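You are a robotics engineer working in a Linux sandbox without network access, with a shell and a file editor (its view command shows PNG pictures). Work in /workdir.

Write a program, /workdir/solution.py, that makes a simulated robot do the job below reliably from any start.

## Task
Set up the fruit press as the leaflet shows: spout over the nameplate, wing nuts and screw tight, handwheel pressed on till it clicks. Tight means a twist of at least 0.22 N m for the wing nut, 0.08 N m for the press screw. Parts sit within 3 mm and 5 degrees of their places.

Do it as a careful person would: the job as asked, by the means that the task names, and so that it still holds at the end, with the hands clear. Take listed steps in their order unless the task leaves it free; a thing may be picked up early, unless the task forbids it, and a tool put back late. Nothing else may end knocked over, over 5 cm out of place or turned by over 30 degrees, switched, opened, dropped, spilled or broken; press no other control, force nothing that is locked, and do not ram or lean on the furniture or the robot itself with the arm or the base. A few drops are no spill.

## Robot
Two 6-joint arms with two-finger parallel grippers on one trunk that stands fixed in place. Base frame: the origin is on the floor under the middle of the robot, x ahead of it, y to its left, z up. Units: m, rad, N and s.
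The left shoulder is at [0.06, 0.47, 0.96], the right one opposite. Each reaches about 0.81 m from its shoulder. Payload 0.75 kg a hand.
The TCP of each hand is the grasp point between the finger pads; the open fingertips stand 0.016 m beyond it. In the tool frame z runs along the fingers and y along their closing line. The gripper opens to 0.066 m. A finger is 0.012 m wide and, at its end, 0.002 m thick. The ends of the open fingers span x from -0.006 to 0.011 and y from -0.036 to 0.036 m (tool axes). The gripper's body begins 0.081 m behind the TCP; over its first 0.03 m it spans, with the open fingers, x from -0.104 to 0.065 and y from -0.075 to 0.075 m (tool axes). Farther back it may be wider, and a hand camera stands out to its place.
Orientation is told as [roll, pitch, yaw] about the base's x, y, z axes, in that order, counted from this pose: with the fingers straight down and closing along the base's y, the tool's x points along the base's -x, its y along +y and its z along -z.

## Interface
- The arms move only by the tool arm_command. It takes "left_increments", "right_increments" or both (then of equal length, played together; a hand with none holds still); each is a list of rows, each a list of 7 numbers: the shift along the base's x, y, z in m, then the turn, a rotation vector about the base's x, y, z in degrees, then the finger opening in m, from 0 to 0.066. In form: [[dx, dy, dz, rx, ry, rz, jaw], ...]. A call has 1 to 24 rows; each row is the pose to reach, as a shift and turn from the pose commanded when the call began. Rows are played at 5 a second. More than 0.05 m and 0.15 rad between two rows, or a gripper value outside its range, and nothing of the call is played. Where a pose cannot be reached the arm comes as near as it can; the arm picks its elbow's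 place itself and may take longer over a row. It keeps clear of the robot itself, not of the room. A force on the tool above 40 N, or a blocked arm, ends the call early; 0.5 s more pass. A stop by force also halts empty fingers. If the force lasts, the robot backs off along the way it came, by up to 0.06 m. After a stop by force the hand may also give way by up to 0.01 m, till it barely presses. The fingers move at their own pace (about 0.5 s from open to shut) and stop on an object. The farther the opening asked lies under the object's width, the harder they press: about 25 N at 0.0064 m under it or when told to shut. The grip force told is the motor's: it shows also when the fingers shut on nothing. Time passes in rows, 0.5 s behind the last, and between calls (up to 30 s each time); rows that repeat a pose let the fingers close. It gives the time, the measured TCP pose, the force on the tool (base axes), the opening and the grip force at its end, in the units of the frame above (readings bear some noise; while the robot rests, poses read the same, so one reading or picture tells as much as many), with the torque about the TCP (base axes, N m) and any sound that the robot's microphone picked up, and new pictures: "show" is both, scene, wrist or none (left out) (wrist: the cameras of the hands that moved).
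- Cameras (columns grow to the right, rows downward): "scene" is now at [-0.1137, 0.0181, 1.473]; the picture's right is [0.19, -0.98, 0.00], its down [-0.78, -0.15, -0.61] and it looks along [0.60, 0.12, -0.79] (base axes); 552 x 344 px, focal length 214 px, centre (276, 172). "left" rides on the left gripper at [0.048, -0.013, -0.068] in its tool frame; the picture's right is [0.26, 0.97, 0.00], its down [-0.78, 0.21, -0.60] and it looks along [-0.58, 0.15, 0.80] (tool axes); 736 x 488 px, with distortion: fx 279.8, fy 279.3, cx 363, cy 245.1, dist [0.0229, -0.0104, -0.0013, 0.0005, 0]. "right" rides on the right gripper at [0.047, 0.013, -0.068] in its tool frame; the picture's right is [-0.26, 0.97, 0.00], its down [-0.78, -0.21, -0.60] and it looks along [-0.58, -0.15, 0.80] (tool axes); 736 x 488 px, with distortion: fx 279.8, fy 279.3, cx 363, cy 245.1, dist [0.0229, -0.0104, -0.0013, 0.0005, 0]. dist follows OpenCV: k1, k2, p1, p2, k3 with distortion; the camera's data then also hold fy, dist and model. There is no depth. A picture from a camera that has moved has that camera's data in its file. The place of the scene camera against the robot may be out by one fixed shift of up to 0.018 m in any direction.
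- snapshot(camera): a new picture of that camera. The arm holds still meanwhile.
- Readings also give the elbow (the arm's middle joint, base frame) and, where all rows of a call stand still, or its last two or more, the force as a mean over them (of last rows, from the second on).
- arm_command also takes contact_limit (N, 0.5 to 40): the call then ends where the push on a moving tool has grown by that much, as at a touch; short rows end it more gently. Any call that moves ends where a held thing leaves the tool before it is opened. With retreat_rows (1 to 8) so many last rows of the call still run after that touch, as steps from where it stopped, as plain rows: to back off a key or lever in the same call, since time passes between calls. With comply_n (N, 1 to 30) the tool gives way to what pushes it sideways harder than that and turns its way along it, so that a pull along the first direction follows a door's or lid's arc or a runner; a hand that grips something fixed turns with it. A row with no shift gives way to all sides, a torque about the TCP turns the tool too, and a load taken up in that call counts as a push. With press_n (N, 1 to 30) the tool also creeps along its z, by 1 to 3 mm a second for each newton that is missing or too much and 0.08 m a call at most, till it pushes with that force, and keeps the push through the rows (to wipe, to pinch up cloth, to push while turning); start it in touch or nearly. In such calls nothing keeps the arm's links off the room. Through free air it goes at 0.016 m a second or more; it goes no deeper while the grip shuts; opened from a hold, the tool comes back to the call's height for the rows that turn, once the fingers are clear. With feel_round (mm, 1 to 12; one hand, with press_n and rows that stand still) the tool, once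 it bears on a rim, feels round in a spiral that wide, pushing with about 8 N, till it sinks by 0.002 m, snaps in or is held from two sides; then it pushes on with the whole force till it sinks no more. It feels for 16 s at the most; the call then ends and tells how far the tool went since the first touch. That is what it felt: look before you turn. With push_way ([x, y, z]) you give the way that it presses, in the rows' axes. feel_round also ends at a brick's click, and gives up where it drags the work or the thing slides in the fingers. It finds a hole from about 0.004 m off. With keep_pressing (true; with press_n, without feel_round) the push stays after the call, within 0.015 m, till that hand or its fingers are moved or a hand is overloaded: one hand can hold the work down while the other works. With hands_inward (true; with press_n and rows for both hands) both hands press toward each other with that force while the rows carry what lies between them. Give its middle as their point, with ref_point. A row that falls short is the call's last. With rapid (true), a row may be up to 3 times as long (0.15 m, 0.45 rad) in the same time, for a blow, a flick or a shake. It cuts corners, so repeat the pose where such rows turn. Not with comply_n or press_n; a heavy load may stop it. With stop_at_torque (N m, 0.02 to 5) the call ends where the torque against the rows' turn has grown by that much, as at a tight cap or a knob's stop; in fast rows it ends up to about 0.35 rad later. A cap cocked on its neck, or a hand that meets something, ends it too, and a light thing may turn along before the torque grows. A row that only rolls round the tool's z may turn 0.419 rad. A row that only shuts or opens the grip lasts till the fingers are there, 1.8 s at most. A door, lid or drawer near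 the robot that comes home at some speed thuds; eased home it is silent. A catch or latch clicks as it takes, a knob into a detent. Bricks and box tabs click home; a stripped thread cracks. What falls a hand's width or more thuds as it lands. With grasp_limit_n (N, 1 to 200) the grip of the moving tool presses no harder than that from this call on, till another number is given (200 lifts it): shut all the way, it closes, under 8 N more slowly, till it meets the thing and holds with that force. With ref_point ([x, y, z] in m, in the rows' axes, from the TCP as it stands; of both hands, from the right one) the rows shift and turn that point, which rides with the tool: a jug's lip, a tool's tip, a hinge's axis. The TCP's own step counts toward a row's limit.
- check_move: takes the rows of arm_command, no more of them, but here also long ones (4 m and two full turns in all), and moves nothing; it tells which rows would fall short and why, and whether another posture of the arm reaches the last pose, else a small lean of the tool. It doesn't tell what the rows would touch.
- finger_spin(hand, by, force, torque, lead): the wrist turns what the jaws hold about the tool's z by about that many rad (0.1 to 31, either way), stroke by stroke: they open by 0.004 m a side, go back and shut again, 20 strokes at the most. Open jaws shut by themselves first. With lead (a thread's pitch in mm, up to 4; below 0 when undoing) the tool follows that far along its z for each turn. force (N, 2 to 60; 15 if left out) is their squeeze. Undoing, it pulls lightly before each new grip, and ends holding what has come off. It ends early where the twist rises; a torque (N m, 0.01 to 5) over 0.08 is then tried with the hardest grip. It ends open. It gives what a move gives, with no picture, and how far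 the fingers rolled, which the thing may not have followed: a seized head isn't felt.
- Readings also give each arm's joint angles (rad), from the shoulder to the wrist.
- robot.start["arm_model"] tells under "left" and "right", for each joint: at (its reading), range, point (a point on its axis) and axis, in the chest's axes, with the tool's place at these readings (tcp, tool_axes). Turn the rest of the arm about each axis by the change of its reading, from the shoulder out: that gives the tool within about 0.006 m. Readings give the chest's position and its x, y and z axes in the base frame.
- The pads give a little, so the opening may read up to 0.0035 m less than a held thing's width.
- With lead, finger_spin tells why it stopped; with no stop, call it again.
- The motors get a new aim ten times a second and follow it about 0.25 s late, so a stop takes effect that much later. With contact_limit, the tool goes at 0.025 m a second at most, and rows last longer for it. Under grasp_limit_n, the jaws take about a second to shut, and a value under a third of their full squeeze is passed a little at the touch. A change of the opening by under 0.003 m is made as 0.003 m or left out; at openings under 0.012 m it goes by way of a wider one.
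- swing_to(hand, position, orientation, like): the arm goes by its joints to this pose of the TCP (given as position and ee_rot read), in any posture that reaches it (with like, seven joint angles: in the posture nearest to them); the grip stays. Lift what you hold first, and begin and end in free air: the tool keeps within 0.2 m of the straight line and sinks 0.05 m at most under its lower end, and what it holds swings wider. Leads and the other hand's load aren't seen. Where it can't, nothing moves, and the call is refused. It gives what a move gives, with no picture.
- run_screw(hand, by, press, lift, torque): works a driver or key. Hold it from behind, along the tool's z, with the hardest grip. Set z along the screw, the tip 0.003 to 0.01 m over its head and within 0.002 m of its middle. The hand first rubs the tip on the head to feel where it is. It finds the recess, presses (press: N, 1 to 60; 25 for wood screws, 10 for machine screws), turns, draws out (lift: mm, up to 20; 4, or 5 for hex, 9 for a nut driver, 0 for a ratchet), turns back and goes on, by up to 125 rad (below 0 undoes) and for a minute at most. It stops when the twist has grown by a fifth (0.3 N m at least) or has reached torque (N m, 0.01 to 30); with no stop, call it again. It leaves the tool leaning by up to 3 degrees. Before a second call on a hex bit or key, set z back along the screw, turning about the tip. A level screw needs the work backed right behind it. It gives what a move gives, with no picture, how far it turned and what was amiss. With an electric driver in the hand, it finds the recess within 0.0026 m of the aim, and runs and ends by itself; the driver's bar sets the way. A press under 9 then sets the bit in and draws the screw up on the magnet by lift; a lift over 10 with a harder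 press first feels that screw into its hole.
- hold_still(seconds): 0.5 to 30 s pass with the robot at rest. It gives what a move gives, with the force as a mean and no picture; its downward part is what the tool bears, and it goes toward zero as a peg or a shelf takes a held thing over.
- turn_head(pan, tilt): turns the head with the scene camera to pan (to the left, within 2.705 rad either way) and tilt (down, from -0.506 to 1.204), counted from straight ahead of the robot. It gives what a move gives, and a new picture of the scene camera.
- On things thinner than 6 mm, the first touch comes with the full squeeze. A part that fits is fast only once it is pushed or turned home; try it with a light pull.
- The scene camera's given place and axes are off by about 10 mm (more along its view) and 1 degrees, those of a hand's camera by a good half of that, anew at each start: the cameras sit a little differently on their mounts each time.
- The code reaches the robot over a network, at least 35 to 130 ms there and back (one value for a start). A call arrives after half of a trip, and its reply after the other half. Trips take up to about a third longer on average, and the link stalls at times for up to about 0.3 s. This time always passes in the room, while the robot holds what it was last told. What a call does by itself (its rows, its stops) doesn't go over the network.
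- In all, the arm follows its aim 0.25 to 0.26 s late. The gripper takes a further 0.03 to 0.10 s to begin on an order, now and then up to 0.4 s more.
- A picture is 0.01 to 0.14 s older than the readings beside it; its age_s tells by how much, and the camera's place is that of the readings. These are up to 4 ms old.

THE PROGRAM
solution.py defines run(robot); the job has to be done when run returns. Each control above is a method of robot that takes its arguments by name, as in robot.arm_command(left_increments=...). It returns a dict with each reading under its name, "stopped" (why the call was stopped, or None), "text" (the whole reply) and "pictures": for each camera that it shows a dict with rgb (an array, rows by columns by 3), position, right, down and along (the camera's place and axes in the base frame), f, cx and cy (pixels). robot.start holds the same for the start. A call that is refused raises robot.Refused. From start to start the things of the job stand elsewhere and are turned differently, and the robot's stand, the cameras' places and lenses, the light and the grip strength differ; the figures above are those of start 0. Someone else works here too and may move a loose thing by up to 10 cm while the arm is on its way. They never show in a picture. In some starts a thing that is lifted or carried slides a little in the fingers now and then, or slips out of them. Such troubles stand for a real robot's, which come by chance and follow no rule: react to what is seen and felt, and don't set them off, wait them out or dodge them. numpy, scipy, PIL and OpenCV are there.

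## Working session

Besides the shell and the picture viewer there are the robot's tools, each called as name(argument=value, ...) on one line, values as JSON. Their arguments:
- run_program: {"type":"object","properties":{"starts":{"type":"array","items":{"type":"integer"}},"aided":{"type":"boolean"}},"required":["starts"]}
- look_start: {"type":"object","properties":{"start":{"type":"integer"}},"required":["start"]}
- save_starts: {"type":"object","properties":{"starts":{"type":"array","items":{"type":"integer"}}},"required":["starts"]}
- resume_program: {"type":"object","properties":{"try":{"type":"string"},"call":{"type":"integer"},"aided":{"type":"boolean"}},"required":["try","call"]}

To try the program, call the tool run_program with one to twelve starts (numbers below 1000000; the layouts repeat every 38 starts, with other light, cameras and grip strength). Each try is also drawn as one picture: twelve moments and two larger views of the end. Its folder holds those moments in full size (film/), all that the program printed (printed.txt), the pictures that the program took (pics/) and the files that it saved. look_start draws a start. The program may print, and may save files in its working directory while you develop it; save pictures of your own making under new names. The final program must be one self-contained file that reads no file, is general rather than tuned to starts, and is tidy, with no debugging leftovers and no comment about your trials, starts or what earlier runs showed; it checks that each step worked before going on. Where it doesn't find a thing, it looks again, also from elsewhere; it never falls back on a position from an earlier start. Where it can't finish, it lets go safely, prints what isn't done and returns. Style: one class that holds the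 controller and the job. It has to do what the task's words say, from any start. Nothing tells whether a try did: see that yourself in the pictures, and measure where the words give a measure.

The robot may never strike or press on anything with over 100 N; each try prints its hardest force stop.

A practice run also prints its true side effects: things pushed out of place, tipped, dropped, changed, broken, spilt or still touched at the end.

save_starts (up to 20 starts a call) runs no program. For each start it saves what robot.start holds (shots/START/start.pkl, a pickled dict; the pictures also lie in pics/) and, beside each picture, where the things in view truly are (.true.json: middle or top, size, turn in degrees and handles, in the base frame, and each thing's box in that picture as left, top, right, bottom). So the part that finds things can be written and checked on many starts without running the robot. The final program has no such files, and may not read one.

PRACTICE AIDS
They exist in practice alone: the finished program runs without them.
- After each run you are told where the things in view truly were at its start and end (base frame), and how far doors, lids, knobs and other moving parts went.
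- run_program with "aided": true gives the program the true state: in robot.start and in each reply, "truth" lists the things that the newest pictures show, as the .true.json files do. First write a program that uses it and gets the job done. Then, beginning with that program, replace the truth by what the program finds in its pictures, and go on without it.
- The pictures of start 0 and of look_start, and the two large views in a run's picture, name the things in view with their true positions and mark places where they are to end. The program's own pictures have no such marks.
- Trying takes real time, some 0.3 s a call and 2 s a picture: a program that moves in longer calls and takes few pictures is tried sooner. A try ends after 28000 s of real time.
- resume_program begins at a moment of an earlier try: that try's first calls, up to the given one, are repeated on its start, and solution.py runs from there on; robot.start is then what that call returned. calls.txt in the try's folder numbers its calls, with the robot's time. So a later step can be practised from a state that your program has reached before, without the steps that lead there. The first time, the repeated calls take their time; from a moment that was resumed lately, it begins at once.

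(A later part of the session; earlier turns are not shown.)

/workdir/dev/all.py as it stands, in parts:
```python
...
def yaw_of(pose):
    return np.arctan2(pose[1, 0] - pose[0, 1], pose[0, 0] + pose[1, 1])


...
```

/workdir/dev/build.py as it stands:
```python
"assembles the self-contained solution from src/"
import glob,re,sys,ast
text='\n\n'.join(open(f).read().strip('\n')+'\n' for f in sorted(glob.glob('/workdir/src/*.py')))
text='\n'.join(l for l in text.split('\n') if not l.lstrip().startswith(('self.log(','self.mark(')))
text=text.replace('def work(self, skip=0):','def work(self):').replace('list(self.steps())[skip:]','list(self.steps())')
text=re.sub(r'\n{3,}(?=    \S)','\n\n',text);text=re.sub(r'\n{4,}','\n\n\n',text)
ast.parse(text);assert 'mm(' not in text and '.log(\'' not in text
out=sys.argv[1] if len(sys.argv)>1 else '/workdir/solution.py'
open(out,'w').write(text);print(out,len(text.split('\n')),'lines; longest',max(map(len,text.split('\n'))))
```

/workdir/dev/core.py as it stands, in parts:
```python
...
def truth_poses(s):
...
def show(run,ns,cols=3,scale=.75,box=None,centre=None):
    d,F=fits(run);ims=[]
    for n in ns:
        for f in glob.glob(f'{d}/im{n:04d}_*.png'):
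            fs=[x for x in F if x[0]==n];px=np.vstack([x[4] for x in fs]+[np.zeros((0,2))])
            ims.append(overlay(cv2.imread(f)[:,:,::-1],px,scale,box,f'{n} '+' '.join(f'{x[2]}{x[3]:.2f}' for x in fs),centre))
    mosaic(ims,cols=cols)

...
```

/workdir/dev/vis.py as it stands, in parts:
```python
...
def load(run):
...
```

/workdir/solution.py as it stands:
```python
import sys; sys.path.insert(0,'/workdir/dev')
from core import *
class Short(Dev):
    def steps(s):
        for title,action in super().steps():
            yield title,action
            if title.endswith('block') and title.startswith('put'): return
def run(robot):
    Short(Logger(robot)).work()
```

```bash
cd /workdir; python3 dev/build.py; wc -l solution.py; cat runs/054_start397/printed.txt | head -30; grep -n "" runs/054_start397/dev.txt | cut -c1-220 | sed -n 1,60p | head -5; wc -l runs/054_start397/dev.txt; cat dev/core.py
```

```text
/workdir/solution.py 2274 lines; longest 137
2273 solution.py
put on the pan: the press is not where it was
put on the pan: the pan is not held as it should be
put on the pan: the pan does not go into its place
put on the pan: the pan does not sit in its place
put on the block: the arm was stopped on its way
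put on the block: not found: block
put on the block: the arm was stopped on its way
put on the block: the arm was stopped on its way
put on the block: the arm was stopped on its way
put on the block: the arm was stopped on its way
Not done: put on the block
1:4 search left base 1.62 [0.455 0.156 0.742] (False, np.float64(2.0))
2:4 search left pan 1.5 [0.504 0.401 0.741] (False, np.float64(0.0))
3:4 search left basket 0.82 [0.466 0.351 0.74 ] (False, np.float64(0.0))
4:4 search left plate 0.68 [0.713 0.044 0.742] (False, np.float64(0.0))
5:4 search left block 1.83 [0.334 0.385 0.74 ] (False, np.float64(0.0))
1109 runs/054_start397/dev.txt
import sys,os;sys.path.insert(0,'/workdir/dev')
from harness import *
import glob
exec(compile(''.join(open(f).read() for f in sorted(glob.glob('/workdir/src/*.py'))),'/workdir/dev/all.py','exec'))
open('/workdir/dev/all.py','w').write(''.join(open(f).read() for f in sorted(glob.glob('/workdir/src/*.py'))))
def pose_of(t):
    T=at(*t['centre'][:2],TABLE,np.radians(t['yaw']))
    if t['name']=='juice pan': T=T@at(0,.015)
    if t['name']=='press screw': T=at(*t['centre'],np.radians(t['yaw']+180))@rot_y(np.radians(79))@at(z=-.032)
    return T
def truth_poses(s):
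    from lays import lay
    out={}
    for t in lay(s%38):
        if t['name'] not in NAMES: continue
        n=NAMES[t['name']];n=n if n!='nut' else 'nut2' if 'nut1' in out else 'nut1';T=at(*t['centre'][:2],TABLE,np.radians(t['yaw']))
        if n=='pan': T=T@at(0,.015)
        if n=='screw': T=at(*t['centre'],np.radians(t['yaw']+180))@rot_y(np.radians(79))@at(z=-.032)
        out[n]=T
    return out
def mm(v): return np.round(np.r_[np.asarray(v)[:3]*1e3,np.degrees(np.asarray(v)[3:])],1)
class Dev(FruitPress):
    "keeps overlays of the fits, and checkpoints"
    base_n=0;verbose=True
    def log(s,*a):
        with open('dev.txt','a') as f: print(s.robot.n+s.base_n,*a,file=f)
    def picture(s,hand):
        v=super().picture(hand);v.n=s.robot.n;v.hand=hand;return v
    def keep(s,hand,view,name,fit):
        px=visible_edges(view,PARTS[name].shape,fit.pose,s.screens(hand,name))[2]
        with open('fits.pkl','ab') as f: pickle.dump((getattr(view,'n',0),hand,name,fit.score,px),f)
    def sight(s,hand,view,name,*a,**k):
        before=offset(s.tool(hand),s.where[name]);f=super().sight(hand,view,name,*a,**k);s.keep(hand,view,name,f)
        f.count and s.log('sight',hand,name,round(f.score,2),f.count,round(f.surprise,1),f.good,mm(offset(s.tool(hand),s.where[name])-before)[:3]);return f
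    def check_hold(s,hand,view):
        b=s.held[hand].pose;f=super().check_hold(hand,view);s.keep(hand,view,s.held[hand].name,f)
        s.log('hold',s.held[hand].name,round(f.score,2),f.count,mm(between(b,s.held[hand].pose)),'w',s.width(hand));return f
    def settle(s,hand,goal,*a,**k):
        n=s.robot.n;b=mm(offset(goal,s.tool(hand)));r=super().settle(hand,goal,*a,**k);s.log('settle',r,s.robot.n-n,b,'->',mm(offset(goal,s.tool(hand))));return r
    def descend(s,hand,goal,*a,**k):
        n=s.robot.n;r=super().descend(hand,goal,*a,**k);s.log('descend',s.robot.n-n,mm(offset(goal,s.tool(hand))),s.force(hand));return r
    def call(s,name,**k):
        r=super().call(name,**k)
        if r.get('stopped') or r.get('heard') or 'out of reach' in r['text']: s.log('STOP',[l[:110] for l in r['text'].split('\n') if not l.startswith(('left_','right_','clock','chest','head','right j','left j'))])
        return r
    def plan_carry(s,name,*a,**k):
        t=time.time();c=super().plan_carry(name,*a,**k)
        if c.cost<np.inf: s.log('PLAN',name,c.hand,'last' if c.last else c.goal[:2,3].round(2),round(c.cost,2),'lean',np.degrees(c.way.lean).round(),'drawback',c.way.drawback,round(time.time()-t,1),'s')
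        return c
    def true_note(s,name):
        T=s.reading.get('truth') or [];b=[t for t in T if t['name']=='press base']
        if not b: return ''
        B=pose_of(b[0]);return [(mm(between(B,pose_of({**t,'name':t['name'].replace('press screw','')})))[[0,1,5]].tolist(),t['centre'][2],t['tilt']) for t in T if NAMES.get(t['name'])==name.rstrip('12') and t['centre'][2]>.775]
    def mark(s,tag):
        n=s.robot.n+s.base_n;s.log('MARK',tag,s.reading['clock'],s.true_note(tag[:-1]));pickle.dump({k:v for k,v in s.__dict__.items() if k!='robot'},open(f'state_{tag}.pkl','wb'))
        open(f'state_{tag}.n','w').write(str(n))
def resume(robot,run,tag,cls=Dev):
    d=glob.glob(f'/workdir/runs/{run}*')[0];s=cls.__new__(cls);s.__dict__.update(pickle.load(open(f'{d}/state_{tag}.pkl','rb')));s.robot=Logger(robot);s.base_n=int(open(f'{d}/state_{tag}.n').read());return s
def fits(run):
    d=glob.glob(f'/workdir/runs/{run}*')[0];out=[]
    with open(d+'/fits.pkl','rb') as f:
        try:
            while 1: out.append(pickle.load(f))
        except EOFError: pass
    return d,out
def show(run,ns,cols=3,scale=.75,box=None,centre=None):
    d,F=fits(run);ims=[]
    for n in ns:
        for f in glob.glob(f'{d}/im{n:04d}_*.png'):
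            fs=[x for x in F if x[0]==n];px=np.vstack([x[4] for x in fs]+[np.zeros((0,2))])
            ims.append(overlay(cv2.imread(f)[:,:,::-1],px,scale,box,f'{n} '+' '.join(f'{x[2]}{x[3]:.2f}' for x in fs),centre))
    mosaic(ims,cols=cols)

def hull_of(P):
    c=np.vstack([apply(p,PARTS[n].footprint)[:,:2] for n,p in P.items()]);return np.maximum(c.min(0)-.03,[PLATFORM[0]+.01,-9]),np.minimum(c.max(0)+.03,[c[:,0].min()+.40,9])
def replay(run,tag,cls=None,until=10**9):
    "offline: a program state at a mark, fed with the logged replies"
    os.chdir('/tmp');r=Replay(run,until);d=r.d;cls=cls or Quiet;s=cls.__new__(cls);s.__dict__.update(pickle.load(open(f'{d}/state_{tag}.pkl','rb')));s.base_n=0;s.robot=r;r.n=int(open(f'{d}/state_{tag}.n').read());return s
class Quiet(Dev):
    def log(s,*a): s.verbose and print(s.robot.n,*a)
    def keep(s,*a): pass
    def mark(s,*a): pass
```

```bash
cd /workdir; grep -n -E "MARK|TROUBLE|PLAN|SPOUT|pan" runs/054_start397/dev.txt | cut -c1-170 | sed -n 1,90p
```

```text
2:4 search left pan 1.5 [0.504 0.401 0.741] (False, np.float64(0.0))
13:6 sight left pan 0.87 255 1.1 True [ 0.8 -0.  -0.1]
22:8 sight left pan 0.74 129 0.7 True [-0.3  0.1  0.2]
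32:10 sight left pan 0.83 278 3.1 True [-0.8  2.1  1.7]
40:12 sight left pan 0.82 271 1.3 True [-0.  -0.2  0.6]
48:14 sight left pan 0.84 263 0.8 True [-0.  -0.   0.3]
55:17 sight right pan 0.95 76 1.8 True [-2.5  0.5  0.2]
63:19 sight right pan 1.0 59 1.1 True [-0.4  0.2  0.1]
97:30 SPOUT 110.0
98:30 sight left pan 0.85 80 2.1 True [0.1 0.1 0.2]
107:36 MARK partsf 82.4 []
108:36 PLAN beam left [0.33 0.57] 1.09 lean 0.0 drawback 0.0 10.9 s
109:36 PLAN basket right [ 0.51 -0.25] 1.07 lean 0.0 drawback 0.0 14.7 s
110:36 PLAN pan left last 0.27 lean 0.0 drawback 0.0 10.5 s
111:36 PLAN basket right last 0.13 lean 0.0 drawback 0.0 9.6 s
112:36 PLAN bag right last 0.32 lean 6.0 drawback 0.0 8.9 s
113:36 PLAN plate left last 0.03 lean 0.0 drawback 0.0 8.9 s
114:36 PLAN block left last 0.01 lean 0.0 drawback 0.0 3.4 s
115:36 PLAN beam left last 0.07 lean 0.0 drawback 0.0 5.0 s
116:36 PLAN nut1 left [0.36 0.59] 2.23 lean 0.0 drawback 0.0 10.5 s
117:36 PLAN nut2 right [ 0.35 -0.37] 4.43 lean 12.0 drawback 0.0 11.5 s
118:36 PLAN nut1 left last 0.06 lean 0.0 drawback 0.0 3.7 s
119:36 PLAN nut2 right last 1.8 lean 12.0 drawback 0.0 3.3 s
120:36 PLAN nut1 left last 0.06 lean 0.0 drawback 0.0 3.7 s
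121:36 PLAN nut2 right last 1.8 lean 12.0 drawback 0.0 3.5 s
122:36 PLAN wheel right last 0.65 lean 12.0 drawback 0.0 1.5 s
124:36 PLAN beam left [0.33 0.57] 1.09 lean 0.0 drawback 0.0 2.7 s
125:36 PLAN basket right [ 0.5  -0.12] 1.06 lean 0.0 drawback 0.0 2.3 s
126:36 PLAN screw left [0.52 0.23] 8.38 lean 54.0 drawback 1.2 0.6 s
127:36 PLAN pan left last 0.27 lean 0.0 drawback 0.0 1.8 s
128:36 PLAN basket right last 0.13 lean 0.0 drawback 0.0 3.0 s
129:36 PLAN bag right last 0.23 lean 6.0 drawback 0.0 3.8 s
130:36 PLAN plate left last 0.02 lean 0.0 drawback 0.0 3.2 s
131:36 PLAN block left last 0.01 lean 0.0 drawback 0.0 1.2 s
132:36 PLAN beam left last 0.06 lean 0.0 drawback 0.0 1.9 s
133:36 PLAN nut1 left [0.33 0.59] 2.88 lean 0.0 drawback 0.0 3.8 s
134:36 PLAN nut2 right [ 0.35 -0.37] 4.36 lean 12.0 drawback 0.0 3.9 s
135:36 PLAN nut1 left last 0.99 lean 0.0 drawback 0.0 1.5 s
136:36 PLAN nut2 right last 1.81 lean 12.0 drawback 0.0 1.6 s
137:36 PLAN nut1 left last 0.99 lean 0.0 drawback 0.0 2.1 s
138:36 PLAN nut2 right last 1.81 lean 12.0 drawback 0.0 1.9 s
139:36 PLAN screw left last 1.8 lean 0.0 drawback 0 1.1 s
140:36 PLAN wheel right last 0.64 lean 12.0 drawback 0.0 0.7 s
142:36 PLAN beam left [0.33 0.57] 1.09 lean 0.0 drawback 0.0 1.6 s
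143:36 PLAN basket right [ 0.5  -0.13] 1.07 lean 0.0 drawback 0.0 2.2 s
144:36 PLAN screw left [0.52 0.23] 7.32 lean 54.0 drawback 1.2 0.2 s
145:36 PLAN pan left last 0.27 lean 0.0 drawback 0.0 1.5 s
146:36 PLAN basket right last 0.36 lean 0.0 drawback 0.0 3.6 s
147:36 PLAN bag right last 0.32 lean 6.0 drawback 0.0 4.3 s
148:36 PLAN plate left last 0.03 lean 0.0 drawback 0.0 2.5 s
149:36 PLAN block left last 0.01 lean 0.0 drawback 0.0 0.5 s
150:36 PLAN beam left last 0.03 lean 0.0 drawback 0.0 0.9 s
151:36 PLAN nut1 left [0.39 0.44] 2.43 lean 0.0 drawback 0.0 3.7 s
152:36 PLAN nut2 right last 3.22 lean 24.0 drawback 0.0 3.2 s
153:36 PLAN nut1 left last 0.05 lean 0.0 drawback 0.0 0.8 s
154:36 PLAN nut2 right last 1.87 lean 12.0 drawback 0.0 0.6 s
155:36 PLAN nut1 left last 0.05 lean 0.0 drawback 0.0 0.9 s
156:36 PLAN nut2 right last 1.87 lean 12.0 drawback 0.0 0.6 s
157:36 PLAN screw left last 1.81 lean 0.0 drawback 0 1.1 s
158:36 PLAN wheel right last 0.64 lean 12.0 drawback 0.0 0.8 s
160:36 PLAN beam left [0.33 0.57] 1.09 lean 0.0 drawback 0.0 1.6 s
161:36 PLAN basket right [ 0.5  -0.12] 1.06 lean 0.0 drawback 0.0 3.7 s
162:36 PLAN pan left last 0.3 lean 0.0 drawback 0.0 1.8 s
163:36 PLAN basket right last 0.03 lean 0.0 drawback 0.0 1.7 s
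164:36 PLAN bag right last 0.31 lean 6.0 drawback 0.0 1.5 s
165:36 PLAN plate left last 0.03 lean 0.0 drawback 0.0 2.7 s
166:36 PLAN block left last 0.02 lean 0.0 drawback 0.0 1.6 s
167:36 PLAN beam left last 0.1 lean 0.0 drawback 0.0 1.9 s
168:36 PLAN nut1 left last 1.93 lean 18.0 drawback 0.0 3.1 s
169:36 PLAN nut2 right [ 0.32 -0.36] 4.62 lean 12.0 drawback 0.0 4.0 s
170:36 PLAN nut1 left last 0.05 lean 0.0 drawback 0.0 1.0 s
171:36 PLAN nut2 right last 1.81 lean 12.0 drawback 0.0 0.7 s
172:36 PLAN nut1 left last 0.05 lean 0.0 drawback 0.0 0.7 s
173:36 PLAN nut2 right last 1.81 lean 12.0 drawback 0.0 0.9 s
174:36 PLAN wheel right last 0.64 lean 12.0 drawback 0.0 0.3 s
176:36 PLAN beam left [0.33 0.57] 1.09 lean 0.0 drawback 0.0 1.4 s
177:36 PLAN basket right [ 0.5  -0.12] 1.06 lean 0.0 drawback 0.0 2.2 s
178:36 PLAN pan left last 0.3 lean 0.0 drawback 0.0 1.5 s
179:36 PLAN basket right last 0.03 lean 0.0 drawback 0.0 1.6 s
180:36 PLAN bag right last 0.22 lean 6.0 drawback 0.0 1.7 s
181:36 PLAN plate left last 0.03 lean 0.0 drawback 0.0 1.4 s
182:36 PLAN block left last 0.02 lean 0.0 drawback 0.0 0.7 s
183:36 PLAN beam left last 0.1 lean 0.0 drawback 0.0 0.7 s
184:36 PLAN nut1 left [0.59 0.53] 1.57 lean 0.0 drawback 0.0 2.5 s
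185:36 PLAN nut2 right [ 0.3  -0.36] 4.57 lean 12.0 drawback 0.0 2.5 s
186:36 PLAN nut1 left last 0.05 lean 0.0 drawback 0.0 1.8 s
187:36 PLAN nut2 right last 1.8 lean 12.0 drawback 0.0 1.2 s
188:36 PLAN nut1 left last 0.05 lean 0.0 drawback 0.0 3.1 s
189:36 PLAN nut2 right last 1.8 lean 12.0 drawback 0.0 2.9 s
190:36 PLAN wheel right last 0.64 lean 12.0 drawback 0.0 0.9 s
```

```bash
cd /workdir; cat src/c_cam.py | sed -n 100,195p; cat src/f_tow.py
```

```text
    pixels = project(view, seen)
    rate = np.stack([((project(view, seen + 1e-5 * axis) - pixels) * normals).sum(1) for axis in pose[:3, :3].T], 1)
    return pixels, np.c_[rate, np.cross(points, rate)] / 1e-5


def agreement(view, pixels, normals):
    """How well the picture's grain runs along an outline, for each of its placings."""
    nx, ny = normals.T
    return (sample(view.grain, pixels, cv2.BORDER_CONSTANT) * np.c_[nx * nx - ny * ny, 2 * nx * ny]).sum(2).mean(1)


def fit_edges(view, shape, pose, prior, information, others=(), reaches=(6, 4, 3, 2, 2)):
    """Draws the shape onto the picture's edges; gives its pose, how well it matches and how sure that is."""
    for reach in reaches:
        index, points, pixels, normals = visible_edges(view, shape, pose, others)
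        if len(points) < 12:
            return Record(pose=pose, score=0.0, count=0, share=0.0, likeness=0.0)
        gap, trust = nearest_edges(view, pixels, normals, reach)
        targets = pixels + gap[:, None] * normals
        for width in (0.5, 0.3, 0.22, 0.22):
            pixels, rates = edge_rates(view, pose, points, normals)
            miss = ((targets - pixels) * normals).sum(1)
            weight = trust / (1 + (miss / (width * reach)) ** 2) ** 2
            total = (rates.T * weight) @ rates + information
            pose = pose @ step(np.linalg.solve(total, (rates.T * weight) @ miss - information @ between(prior, pose)))
    slack = 0.4 * reach * np.maximum(1, 0.15 / apply(pose, points)[:, 2])
    eye = inverse(pose)[:3, 3]
    edges = contour(shape, eye)[:, :3]
    whole = np.sum(~hidden(shape, edges[np.isfinite(edges[:, 0])], eye, -0.0002))
    return Record(pose=pose, information=total, score=np.mean(trust * (np.abs(miss) < slack)), count=len(points),
                  share=len(points) / whole, likeness=agreement(view, pixels[None], normals)[0])


def best_steps(view, shape, pose, spread, others=()):
    """Lets swarms of small steps within the spread find where the shape's edges meet the picture's; the best first."""
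    _, points, pixels, normals = (part[::2] for part in visible_edges(view, shape, pose, others))
    if len(points) < 12:
        return []
    scale, (nx, ny) = np.linalg.cholesky(spread), normals.T[..., None]
    rates = edge_rates(view, pose, points, normals)[1] @ scale
    offsets = np.arange(-64, 65)
    spots = pixels[:, None] + offsets[:, None] * normals[:, None]
    slope, grain = sample(view.slope, spots, cv2.BORDER_CONSTANT), sample(view.grain, spots)
    edges = (slope == cv2.dilate(slope, np.ones((1, 3)))) * np.clip(slope / 3, 0, 1)
    edges *= np.maximum(grain[..., 0] * (nx * nx - ny * ny) + grain[..., 1] * 2 * nx * ny, 0)
    chance = np.random.default_rng(0)
    swarms = chance.normal(0, 1.3, (8, 10, 6))
    for stride in np.geomspace(0.8, 0.06, 12):
        swarms = swarms.repeat(8, 1) + chance.normal(0, stride, (8, 80, 6))
        blur = np.maximum(0.5 * stride * np.linalg.norm(rates, axis=1), 1.0)[:, None]
        near = np.max([np.roll(edges, k, 1) * np.exp(-0.5 * (k / blur) ** 2) for k in range(-12, 13)], 0)
        merit = near[np.arange(len(near)), np.clip(swarms @ rates.T + 64.5, 0, 128).astype(int)].mean(2)
        merit -= 0.002 * (swarms**2).sum(2)
        swarms = np.take_along_axis(swarms, np.argsort(-merit)[:, :10, None], 1)
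    return [pose @ step(scale @ swarms[k, 0]) for k in np.argsort(-merit.max(1))[:2]]


def best_shift(view, shape, pose, radius, others=()):
    """Slides the shape's outline over the picture; gives the pose at which it matches best, and how well."""
    _, _, pixels, normals = visible_edges(view, shape, pose, others)
    if len(pixels) < 12:
        return pose, 0.0
    thin = max(1, len(pixels) // 150)
    shifts = np.mgrid[-radius:radius + 1:2, -radius:radius + 1:2].reshape(2, -1).T
    match = agreement(view, pixels[::thin] + shifts[:, None], normals[::thin])
    a, b = rays(view, [pixels.mean(0), pixels.mean(0) + shifts[match.argmax()]])
    return step(np.r_[0, 0, 0, np.cross(unit(a), unit(b))]) @ pose, float(match.max())


def spout_turn(view, pose, others):
    """How far the pan at this pose has to be turned to have its spout where one shows; None if none shows."""
    view, turns, matches = blurred(view, "pan", 0.0), np.radians(np.arange(-180, 180, 2)), []
    for turn in turns:
        _, _, pixels, normals = visible_edges(view, SPOUT, pose @ rot_z(turn), others)
        matches.append(len(pixels) and len(pixels) * agreement(view, pixels[None], normals)[0])
    return turns[np.argmax(matches)] if max(matches) > 0.37 * len(SPOUT.edges) else None


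def fit_part(view, name, prior, spread, others, thorough=True):
    """Fits a part within the spread about a pose; a thorough fit tries more starts where the first leaves doubt."""
    def fit_from(start, reaches):
        fit = fit_edges(view, shape, start, prior, information, others, np.maximum(reaches, 2 * PARTS[name].rough))
        fit.surprise = np.sqrt(between(prior, fit.pose) @ information @ between(prior, fit.pose))
        return fit

    view, shape, information = suited(view, name), PARTS[name].shape, np.linalg.inv(spread)
    blur = 280 * np.sqrt(np.linalg.eigvalsh(spread[:3, :3])[-1]) / np.linalg.norm(prior[:3, 3])
    start = best_shift(view, shape, prior, int(min(3 * blur, 70)), others)[0] if blur > 1.5 else prior
    best = fit_from(start, (10, 8, 6, 4, 3, 2, 2) if blur > 8 else (5, 4, 3, 2, 2))
    for again in (False, True):
        if thorough and (0.45 < best.score < 0.72 if again else best.score < 0.9):
            starts = best_steps(view, shape, best.pose if again else prior, spread, others)
            best = max([best] + [fit_from(start, (4, 3, 2, 2)) for start in starts], key=lambda fit: fit.score - 0.015 * fit.surprise)
    return best


    # ------------------------------------------------------------ drawing the base within reach

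    def span(self, point, hands=HANDS):
        return min(np.hypot(*(point - SHOULDER[hand])[:2]) for hand in hands)

    def nearest(self, point):
        return min(HANDS, key=lambda hand: self.span(point, [hand]))

    def out_of_reach(self, base):
        """By how much the worst of the studs and the middle is too far for an upright hand."""
        return max(self.span(apply(base, [side, 0, 0])) for side in (-0.1, 0.0, 0.1)) - UPRIGHT_REACH

    def jut(self, base):
        """By how much the base's corners jut out over the table's front edge."""
        return self.table[0][0] - base[0, 3] + np.abs(base[0, :2]) @ (0.129, 0.079)

    def overhang(self, base):
        """By how much the base stands too far to the front: for the robot's platform, or to rest firmly on the table."""
        front = self.table[0][0]
        return max(self.jut(base) + PLATFORM[0] + 0.015 - front, front - base[0, 3] + max(0.06, 0.085 * abs(base[0, 0])))

    def next_pull(self, base, goal):
        """The post that has the farther way to go, and the next stretch of that way."""
        ways = {side: apply(goal, [side, 0, 0]) - apply(base, [side, 0, 0]) for side in (-0.1, 0.1)}
        side = max(ways, key=lambda key: (self.span(apply(base, [key, 0, 0])) < 0.73, np.linalg.norm(ways[key])))
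        return side, ways[side] * [1, 1, 0] * min(1, 0.07 / (np.linalg.norm(ways[side]) + 1e-9))

    def towed(self, base, side, way):
        """The poses that the base passes as one post is drawn along a way."""
        poses, count = [base], int(np.linalg.norm(way) / 0.02) + 1
        for _ in range(count):
            turn = side * (poses[-1][:3, 1] @ way) / count / (0.12**2 + side**2)
            poses.append(at(*way / count) @ poses[-1] @ at(side, yaw=turn) @ at(-side))
        return poses[1:]

    def tow_way(self, goal):
        """The poses that the base passes on its way to a goal."""
        poses = [self.where["base"]]
        while len(poses) < 80 and np.linalg.norm(self.next_pull(poses[-1], goal)[1]) > 0.008:
            poses += self.towed(poses[-1], *self.next_pull(poses[-1], goal))
        return poses

    def in_way(self, poses):
        """The things that the base would come near in passing these poses."""
        backs, names = np.array([inverse(pose)[:2] for pose in poses]), []
        for name in [name for name in self.where if name != "base"]:
            rim = backs[..., :3] @ apply(self.where[name], PARTS[name].footprint).T + backs[..., 3:]
            gaps = np.linalg.norm(np.maximum(np.abs(rim) - [[0.129], [0.079]], 0), axis=1).min(1)
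            if gaps.min() < min(0.015, gaps[0] - 0.003):
                names.append(name)
        return names

    def boxed_in(self, goal):
        """The things that could hardly be taken any more from beside a press at the goal."""
        names = []
        for name in ORDER:
            if np.linalg.norm(offset(goal, self.where[name])[:2]) < 0.32:
                poses, every = self.alike(name, self.where[name]), choices(name)
                later = np.vstack([self.obstacles("base", *ORDER[:ORDER.index(name) + 1]), self.press_before(name, goal)])
                before, after = (min([np.inf] + [hold.cost for hold in self.holds(name, poses, 0.03, points, every, True).values()])
                                 for points in (self.obstacles(name), later))
                if after > max(before + 1, 2.5):
                    names.append(name)
        return names

    def rehearse(self, goal):
        """How hard the carries would be with the base at a goal, worked out on a copy of what is known."""
        plan, costs = copy.copy(self), []
        plan.where, plan.fitted = dict(self.where), []
        for base in (self.where["base"], goal):
            plan.where["base"] = base
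            for name in dict.fromkeys(plan.boxed_in(goal) + plan.in_way(plan.tow_way(goal))):
                carry = plan.plan_carry(name, [], plan.tow_way(goal))
                if carry.cost < np.inf:
                    plan.where[name] = carry.goal
                    costs.append(carry.cost)
            if plan.in_way(plan.tow_way(goal)):
                return np.inf
        for name in ORDER:
            if name == NUTS[0]:
                plan.share_studs()
            costs.append(min(plan.plan_carry(name, plan.goals(name)).cost, 50))
            plan.where[name] = plan.place_of(name)
            plan.fitted.append(name)
        self.log('REHEARSE', mm(offset(self.where['base'], goal))[[0, 1, 5]], np.round(costs, 1))
        return np.maximum(np.array(costs) - 2, 0).sum()

    def tow_goals(self):
        """Places for the base within reach, with the work of getting it there; the easiest first."""
        base, options = self.where["base"], []
        grid = itertools.product(np.arange(0.28, 0.56, 0.01), np.arange(-0.2, 0.26, 0.015), np.arange(-10, 11) * PI / 18)
        for goal in [base] + [at(x, y, TABLE, yaw_of(base) + yaw) for x, y, yaw in grid]:
            if self.overhang(goal) < 0.01 * (goal is base) and self.out_of_reach(goal) < -0.008:
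                ways = [np.linalg.norm(apply(goal, [side, 0, 0]) - apply(base, [side, 0, 0])) for side in STUDS]
                lopsided = max(self.span(goal[:3, 3], [hand]) - span for hand, span in zip(HANDS, (0.62, 0.58)))
                cost = 0.5 * sum(ways) + 0.1 * (goal is not base) + 0.1 * goal[0, 0] ** 2
                cost += np.maximum([lopsided, self.jut(goal), self.out_of_reach(goal) + 0.025], 0) @ (6, 1, 6)
                options.append(Record(cost=cost, goal=goal, checked=False))
        queue = [(option.cost, k) for k, option in enumerate(options)]
        heapq.heapify(queue)
        while queue:
            cost, k = heapq.heappop(queue)
            if options[k].checked:
                yield cost, options[k].goal
                continue
            poses, options[k].checked = self.tow_way(options[k].goal), True
            if np.linalg.norm(offset(poses[-1], options[k].goal)[:2]) < 0.01 and max(map(self.overhang, poses)) < 0.012:
                names = self.in_way(poses)
                if "holder" not in names:
                    heapq.heappush(queue, (cost + 0.15 * (len(names) + ("pan" in names)), k))

    def plan_tow(self):
        """The place for the base that takes the least work, now and later."""
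        best, tried = Record(cost=np.inf), []
        for cost, goal in self.tow_goals():
            if cost + 0.25 > best.cost or len(tried) >= (6 if best.cost < 2 else 20):
                break
            if all((np.abs(offset(goal, other)) > (0.03, 0.04, 1, 1, 1, 0.25)).any() for other in tried):
                tried.append(goal)
                best = min(best, Record(cost=cost + 0.05 * self.rehearse(goal), goal=goal), key=lambda option: option.cost)
        need(best.cost < np.inf, "there is no place within reach for the base")
        return best.goal

    def plan_pull(self, side, way):
        """The hand and the tool pose that hold a post best over a stretch."""
        base, options = self.where["base"], []
        cloud = PARTS["base"].shape.cloud
        cloud = cloud[(np.hypot(cloud[:, 0] - side, cloud[:, 1]) > 0.01) | (cloud[:, 2] > 0.13)]
        loose, end = self.obstacles("base"), self.towed(base, side, way)[-1]
        for hand, height, turn, lean in itertools.product(HANDS, (0.075, 0.1), np.arange(-3, 4) * 0.35, (0.85, 1.0, 1.15, 1.3)):
            spot = apply(base, [side, 0, height])
            pose = pointing(spot, self.bearing(hand, spot) + turn, lean) @ at(-0.002, 0, 0.01)
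            stations = (pose @ at(z=-0.06), pose, at(*way) @ pose)
            cost = max(self.strain(hand, station, 0.0) for station in stations) + 0.3 * abs(turn) + 10 * height
            options.append((cost, hand, stations))
        for cost, hand, stations in sorted(options, key=lambda option: option[0]):
            if cost < np.inf and all(
                    min(self.clearance(station, 0.05, np.vstack([loose, apply(place, cloud)])), self.headroom(station, 0.05)) > 0.008
                    for station, place in zip(stations, (base, base, end))):
                return hand, inverse(base) @ stations[1]
        return None, None

    def drag(self, hand, way):
        """Draws what the hand holds along the table, leading the soft arm a little more with each move."""
        goal = at(*way) @ self.tool(hand)
        for _ in range(14):
            miss, now = offset(self.tool(hand), goal), self.measured(hand)
            left = miss[:3] @ unit(way)
            if left < 0.006 or self.width(hand) < 0.01 or np.linalg.norm(self.force(hand)) > 32:
                break
            miss[:3] -= unit(way) * max(left - 0.02, 0)
            lead = backward(hand, moved(now, miss)) - backward(hand, now)
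            self.push(hand, offset(self.aim[hand], forward(hand, backward(hand, self.aim[hand]) + lead)))
        self.relax(hand)

    def pull(self, side, way):
        """Takes the base by a post, draws that along a way, and sees where the base has got to."""
        hand, grip = self.plan_pull(side, way)
        need(hand, "there is no way to hold a post of the base")
        self.stand_by(hand)
        self.jaw[hand] = 0.05
        self.travel(hand, self.where["base"] @ grip @ at(z=-0.06))
        view = self.picture(hand)
        need(self.sight(hand, view, "base").good, "the base is not where it was")
        self.check_neighbours(hand, view, "base")
        self.settle(hand, self.where["base"] @ grip @ at(z=-0.04), 2 * FAIR, 1)
        self.settle(hand, self.where["base"] @ grip, 2 * FAIR, 2)
        self.set_jaw(hand, 0.0)
        start = self.tool(hand)
        self.drag(hand, way)
        drawn = offset(start, self.tool(hand))[:3] * [1, 1, 0]
        self.log('PULLED', hand, side, way, drawn, self.width(hand))
        poses = self.towed(self.where["base"], side, drawn)[::-1] + [self.where["base"]]
        self.set_jaw(hand, 0.05)
        self.nudge(hand, offset(self.tool(hand), self.tool(hand) @ at(z=-0.06)))
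        need(self.sight_among(hand, self.picture(hand), "base", poses, [0.008, 0.01, 0.0005, 0.002, 0.002, 0.08]),
             "the base is not where it should have got to")

    def clear_for(self, goal):
        """Lays aside what a press at the goal would box in, as far as that can be reached."""
        for name in self.boxed_in(goal):
            poses = self.tow_way(goal)
            if self.plan_carry(name, [], poses).cost < np.inf:
                self.fetch(name, [], poses)

    def tow(self):
        """Clears the way and draws the empty base to where upright hands reach all of it."""
        self.find_missing()
        goal = self.plan_tow()
        self.log('TOW', mm(offset(self.where['base'], goal)))
        self.clear_for(goal)
        for _ in range(25):
            self.find_missing()
            side, way = self.next_pull(self.where["base"], goal)
            if self.out_of_reach(self.where["base"]) < 0 and np.linalg.norm(way) < 0.02:
                return self.clear_for(self.where["base"])
            poses = self.tow_way(goal)
            for name in self.in_way(poses)[:1]:
                need(name != "holder", "the holder stands in the base's way")
                self.fetch(name, [], poses)
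                break
            else:
                self.pull(side, way)
        need(False, "the base does not get within reach")
```

```bash
cd /workdir; grep -v -E "PLAN|REHEARSE" runs/054_start397/dev.txt | cut -c1-190 | awk '$1>=28 && $1<=200' | grep -E "pan|TROUBLE|MARK|SPOUT|TOW|PULLED" | head -70; python3 -c "
import sys;sys.path.insert(0,'dev')
from core import *
P=truth_poses(397);print(P['pan'][:3,3],np.degrees(yaw_of(P['pan'])))
for t in ['partsf','reachd','nameplatef']:
    s=pickle.load(open(f'runs/054_start397/state_{t}.pkl','rb'));print(t,s['where']['pan'][:3,3],np.degrees(yaw_of(s['where']['pan'])))
"
```

```text
30 SPOUT 110.0
30 sight left pan 0.85 80 2.1 True [0.1 0.1 0.2]
36 MARK partsf 82.4 []
36 TOW [ -85.7 -116.6   -0.3    0.1   -0.1   10. ]
106 PULLED left 0.1 [-0.0451 -0.0535 -0.    ] [-0.0547 -0.061  -0.    ] 0.0141
121 PULLED left -0.1 [-0.0491 -0.0499 -0.    ] [-0.0611 -0.0548 -0.    ] 0.0105
135 PULLED left 0.1 [-0.0472 -0.0404  0.    ] [-0.051  -0.0398 -0.    ] 0.0141
138 MARK reachd 260.7 []
151 MARK nameplatef 288.0 []
154 sight left pan 0.79 127 3.3 True [1.2 1.9 0.2]
156 sight left pan 0.77 69 0.3 True [ 0.4 -0.1  0. ]
164 hold pan 0.81 36 [-5.8  1.1 -5.4  4.4  0.8 -7.6] w 0.0027
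166 hold pan 0.74 38 [-3.5 -0.6 -2.4  1.2  1.7 -1.8] w 0.0029
173 hold pan 0.58 44 [-5.1 -0.2 -1.2  0.2  3.7 -2.2] w 0.0041
173 TROUBLE put on the pan the press is not where it was
177 hold pan 0.77 36 [ 2.5 -1.   2.2 -2.3 -1.2 -1.6] w 0.0036
179 hold pan 0.86 33 [ 6.   1.5  1.2 -0.  -3.3  3.1] w 0.0027
189 sight left pan 0.84 113 0.7 True [ 0.7 -0.6  0.2]
193 sight left pan 0.67 245 0.7 True [ 0.2 -0.4  0.1]
195 sight left pan 0.69 194 0.6 True [-0.2 -0.1 -0.1]
[0.5033 0.4086 0.74  ] -107.0
partsf [0.504  0.4051 0.74  ] 0.6659364829067279
reachd [0.5046 0.405  0.74  ] 0.60830933294564
nameplatef [0.5043 0.4051 0.74  ] 0.5790120733806641
```

```bash
cd /workdir; python3 -c "
import sys;sys.path.insert(0,'dev')
from core import *
show('054_start397',[30,154,156,189,193,195],cols=3,scale=.7)
"; grep -n SPOUT runs/05[34]*/dev.txt | head -40; grep -n "SPOUT" src/*.py
```

```text
runs/053_start1012/dev.txt:2:4 SPOUT -48.00000000000001
runs/053_start1012/dev.txt:194:98 SPOUT 4.0
runs/053_start277/dev.txt:2:4 SPOUT 22.0
runs/053_start277/dev.txt:3:4 SPOUT 32.0
runs/053_start344/dev.txt:2:4 SPOUT 90.0
runs/053_start366/dev.txt:2:4 SPOUT -59.99999999999999
runs/053_start366/dev.txt:160:91 SPOUT 4.0
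runs/054_start366/dev.txt:2:4 SPOUT -58.00000000000001
runs/054_start366/dev.txt:160:87 SPOUT 4.0
runs/054_start392/dev.txt:342:352 SPOUT 162.0
runs/054_start397/dev.txt:97:30 SPOUT 110.0
runs/054_start397/dev.txt:344:330 SPOUT -96.00000000000001
runs/054_start400/dev.txt:2:4 SPOUT 174.0
src/b_parts.py:171:SPOUT = model(spout_items())
src/c_cam.py:173:        _, _, pixels, normals = visible_edges(view, SPOUT, pose @ rot_z(turn), others)
src/c_cam.py:175:    return turns[np.argmax(matches)] if max(matches) > 0.37 * len(SPOUT.edges) else None
src/e_ctl.py:187:            self.log('SPOUT', np.degrees(turn))
```

View /workdir/dev/v.png

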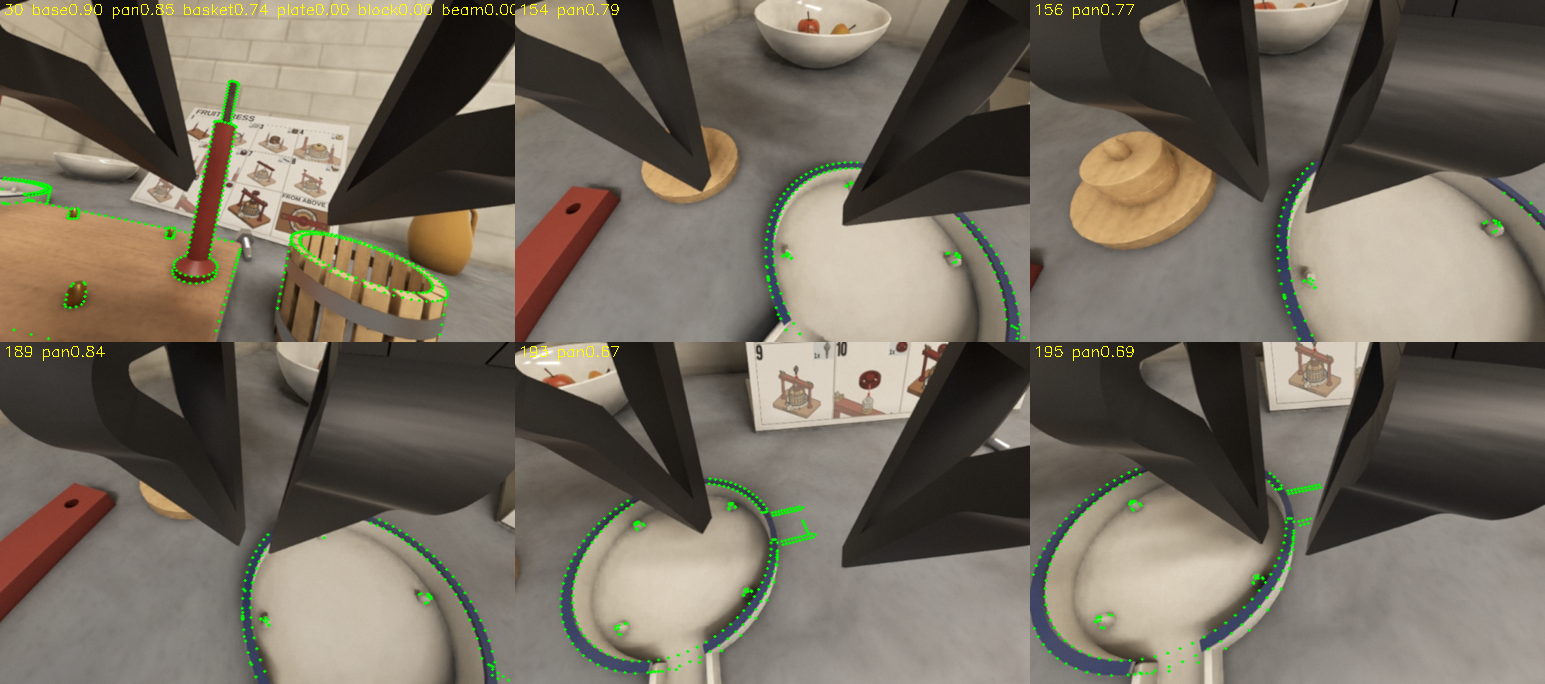

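```bash
cd /workdir; ls -t dev | head -12; for f in $(ls -t dev/t*.py | head -3); do echo "== $f"; cat $f; done; cat dev/harness.py | head -80
```

```text
v.png
all.py
t61.py
t60.py
t59.py
t58.py
t56.py
t57.py
__pycache__
t55.py
t54.py
t52.py
== dev/t61.py
from picrun import *
import copy
class C(Quiet): verbose=False
res=[]
for d,n,hand,st in pickle.load(open(f'/workdir/data/bags{sys.argv[1]}.pkl','rb')):
    d,L=readlog(os.path.basename(d))
    if L[n+1][0]!='snapshot': continue
    m=n+1;tot=0.
    while L[m][0]=='snapshot': p=withpics(d,L,m)['pictures'][hand];tot=tot+p['rgb'].astype(np.float32);m+=1
    T={NAMES.get(t['name']):t for t in L[n+1][2].get('truth') or []}
    if 'bag' not in T: continue
    true=np.array(T['bag']['centre'][:2])-T['base']['centre'][:2];row=[]
    for variant in range(3):
        s=C.__new__(C);s.__dict__.update(copy.deepcopy(st));s.robot=Pics(None);s.robot.pic={**p,'rgb':tot*max(1,81/tot.mean()) if m>n+2 else tot}
        before=(s.where['bag'][:2,3]-s.where['base'][:2,3]-true)*1e3
        if variant:
            P=s.where['bag'];s.note('bag',at(*P[:2,3],s.place_of('bag')[2,3] if variant==2 else P[2,3],yaw_of(P)),[.002,.002,.0005 if variant==2 else .002,.005,.005,.06])
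        view=s.picture(hand);fit=[s.sight(hand,view,o,.65) for o in s.guides('bag')+['bag']][-1]
        row+=[(apply(s.where['bag'],[0,0,h])[:2]-s.where['base'][:2,3]-true)*1e3 for h in((0,.025) if not variant else (0,))]
    row+=[before,(before+row[2])/2];res.append(row);print(d[-13:],n,(true*1e3).round(),*[r.round(1) for r in row],round(fit.score,2))
pickle.dump(res,open('/tmp/b%s.pkl'%sys.argv[1],'wb'))
== dev/t60.py
"collects the first look at the bag after each letting go"
from core import *
import copy,re
out=[]
class C(Quiet):
    verbose=False
    def seated(s,hand,name,proud):
        if name=='bag':
            st=copy.deepcopy({k:v for k,v in s.__dict__.items() if k!='robot'});n=s.robot.n
            out.append((s.robot.d,n,hand,st))
        return super().seated(hand,name,proud)
for d in sorted(glob.glob('/workdir/runs/04[0-5]_*')+glob.glob('/workdir/runs/053*'))[int(sys.argv[1])::2]:
    if not os.path.exists(d+'/state_bagp.pkl'): continue
    k=len(out)
    try:
        s=replay(os.path.basename(d),'basketp',C)
        for key,v in dict(calibrated=dict(left=True,right=True),surveys=1,followed=[],mishaps=dict(left=[],right=[]),chance=np.random.default_rng(0)).items():
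            if not isinstance(getattr(s,key,None),type(v)): setattr(s,key,v)
        s.attempt('put on the bag',functools.partial(s.put_on,'bag'),6)
    except End: pass
    except Exception as e: print(d,repr(e))
    print(d,len(out)-k,flush=True)
pickle.dump(out,open(f'/workdir/data/bags{sys.argv[1]}.pkl','wb'))
== dev/t59.py
from core import *
import re
rows=[];B=[]
for d in sorted(glob.glob('/workdir/runs/04[0-5]_*')+glob.glob('/workdir/runs/053*')):
    if not os.path.exists(d+'/state_bagp.pkl'): continue
    run=d.split('/')[-1];d,L=readlog(run);txt=open(d+'/dev.txt').read()
    def rel(n0,n1,name):
        v=[]
        for n in range(n1,n0,-1):
            T={t['name']:t for t in L[n][2].get('truth') or []};k=[k for k in T if NAMES.get(k)==name]
            if k and 'press base' in T and T[k[0]]['centre'][2]>.775:
                m=mm(between(pose_of(T['press base'])@at(0,.0005),pose_of(T[k[0]])))[[0,1,5]];v.append(m)
                if len(v)>0: break
        return np.mean(v,0) if v else np.array([np.nan]*3)
    out=[]
    for name in FREE[:3]:
        n=int(re.search(r'(\d+) MARK '+name+'p',txt).group(1));a=rel(n-4,n,name);b=rel(n,len(L)-1,name)
        out.append(f"{name} {np.hypot(*a[:2]):.1f}>{np.hypot(*b[:2]):.1f}"+(f" yaw {a[2]:.0f}>{b[2]:.0f}" if name=='pan' else ''))
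    st=pickle.load(open(f'{d}/state_bagp.pkl','rb'));P=inverse(st['where']['base'])@st['where']['bag']
    B.append([apply(P,[0,0,h])[:2]*1e3-a[:2] for h in(0,.02,.03,.04,.05,.06)])
    if any(float(x)>2.2 for o in out for x in re.findall(r'>(\d+\.\d)',o)) or abs(int(out[0].split('>')[-1].replace('nan','0')))>1: print(run,' | '.join(out),txt.count('TROUBLE put on the bag'))
B=np.array(B);print(len(B));print(np.sqrt(np.nanmean((B**2).sum(2),0)),np.nanmax(np.hypot(B[...,0],B[...,1]),0),np.nanpercentile(np.hypot(B[...,0],B[...,1]),90,axis=0))
import pickle,cv2,numpy as np,time,traceback
np.set_printoptions(precision=4,suppress=True,linewidth=170)
class Logger:
    "robot proxy: logs all calls for offline replay"
    def __init__(s,robot):
        s._r=robot;s.Refused=robot.Refused;s.start=robot.start;s.log=[];s.truth={};s._f=open('log.pkl','wb');s.n=-1;s._note('start',{},robot.start)
    def _note(s,name,kw,r):
        s.n+=1;r=dict(r);pics=r.get('pictures') or {}
        for c,p in pics.items(): cv2.imwrite(f'im{s.n:04d}_{c}.png',p['rgb'][:,:,::-1])
        r['pictures']={c:{k:v for k,v in p.items() if k!='rgb'} for c,p in pics.items()}
        pickle.dump((name,kw,r),s._f);s._f.flush()
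    def __getattr__(s,name):
        def f(**kw):
            r=getattr(s._r,name)(**kw);s._note(name,kw,r);return r
        return f
def readlog(run):
    import glob
    d=glob.glob(f'/workdir/runs/{run}*')[0];L=[]
    with open(d+'/log.pkl','rb') as f:
        try:
            while 1: L.append(pickle.load(f))
        except EOFError: pass
    return d,L
def withpics(d,L,n):
    r=dict(L[n][2]);r['pictures']={c:{**p,'rgb':cv2.imread(f'{d}/im{n:04d}_{c}.png')[:,:,::-1].copy()} for c,p in r['pictures'].items()};return r
class End(BaseException): pass
class Replay:
    class Refused(Exception): pass
    def __init__(s,run,until=10**9): s.d,s.L=readlog(run);s.n=0;s.until=until;s.start=withpics(s.d,s.L,0)
    def __getattr__(s,name):
        def f(**kw):
            s.n+=1
            if s.n>=len(s.L) or s.n>s.until: raise End()
            if s.L[s.n][0]!=name: print('DIVERGED at',s.n,name,s.L[s.n][0]);raise End()
            return withpics(s.d,s.L,s.n)
        return f
NAMES={'press base':'base','juice pan':'pan','slatted basket':'basket','apple pulp bag':'bag','pressing plate':'plate','thrust block':'block','press beam':'beam','wing nut':'nut','press screw':'screw','handwheel':'wheel','screw holder':'holder'}
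def mosaic(ims,out='/workdir/dev/v.png',cols=3):
    H=max(i.shape[0] for i in ims);W=max(i.shape[1] for i in ims)
    ims=[cv2.copyMakeBorder(i,0,H-i.shape[0],0,W-i.shape[1],cv2.BORDER_CONSTANT) for i in ims]
    while len(ims)%cols: ims.append(ims[0]*0)
    cv2.imwrite(out,np.vstack([np.hstack(ims[i:i+cols]) for i in range(0,len(ims),cols)]))
def overlay(rgb,pixels,scale=2,box=None,label='',centre=None):
    im=cv2.resize(rgb[:,:,::-1],None,fx=scale,fy=scale,interpolation=cv2.INTER_CUBIC)
    for u in pixels: cv2.circle(im,tuple(((u+.5)*scale*8-4).astype(int)),7,(0,255,0),-1,cv2.LINE_AA,3)
    if box:
        c=np.array(centre)*scale if centre is not None else (pixels.min(0)+pixels.max(0))/2*scale if len(pixels) else np.array([300,200])
        im=cv2.getRectSubPix(im,box,tuple(map(float,c)))
    im=cv2.rotate(im,cv2.ROTATE_180);cv2.putText(im,str(label),(3,14),0,.5,(0,255,255),1);return im
```

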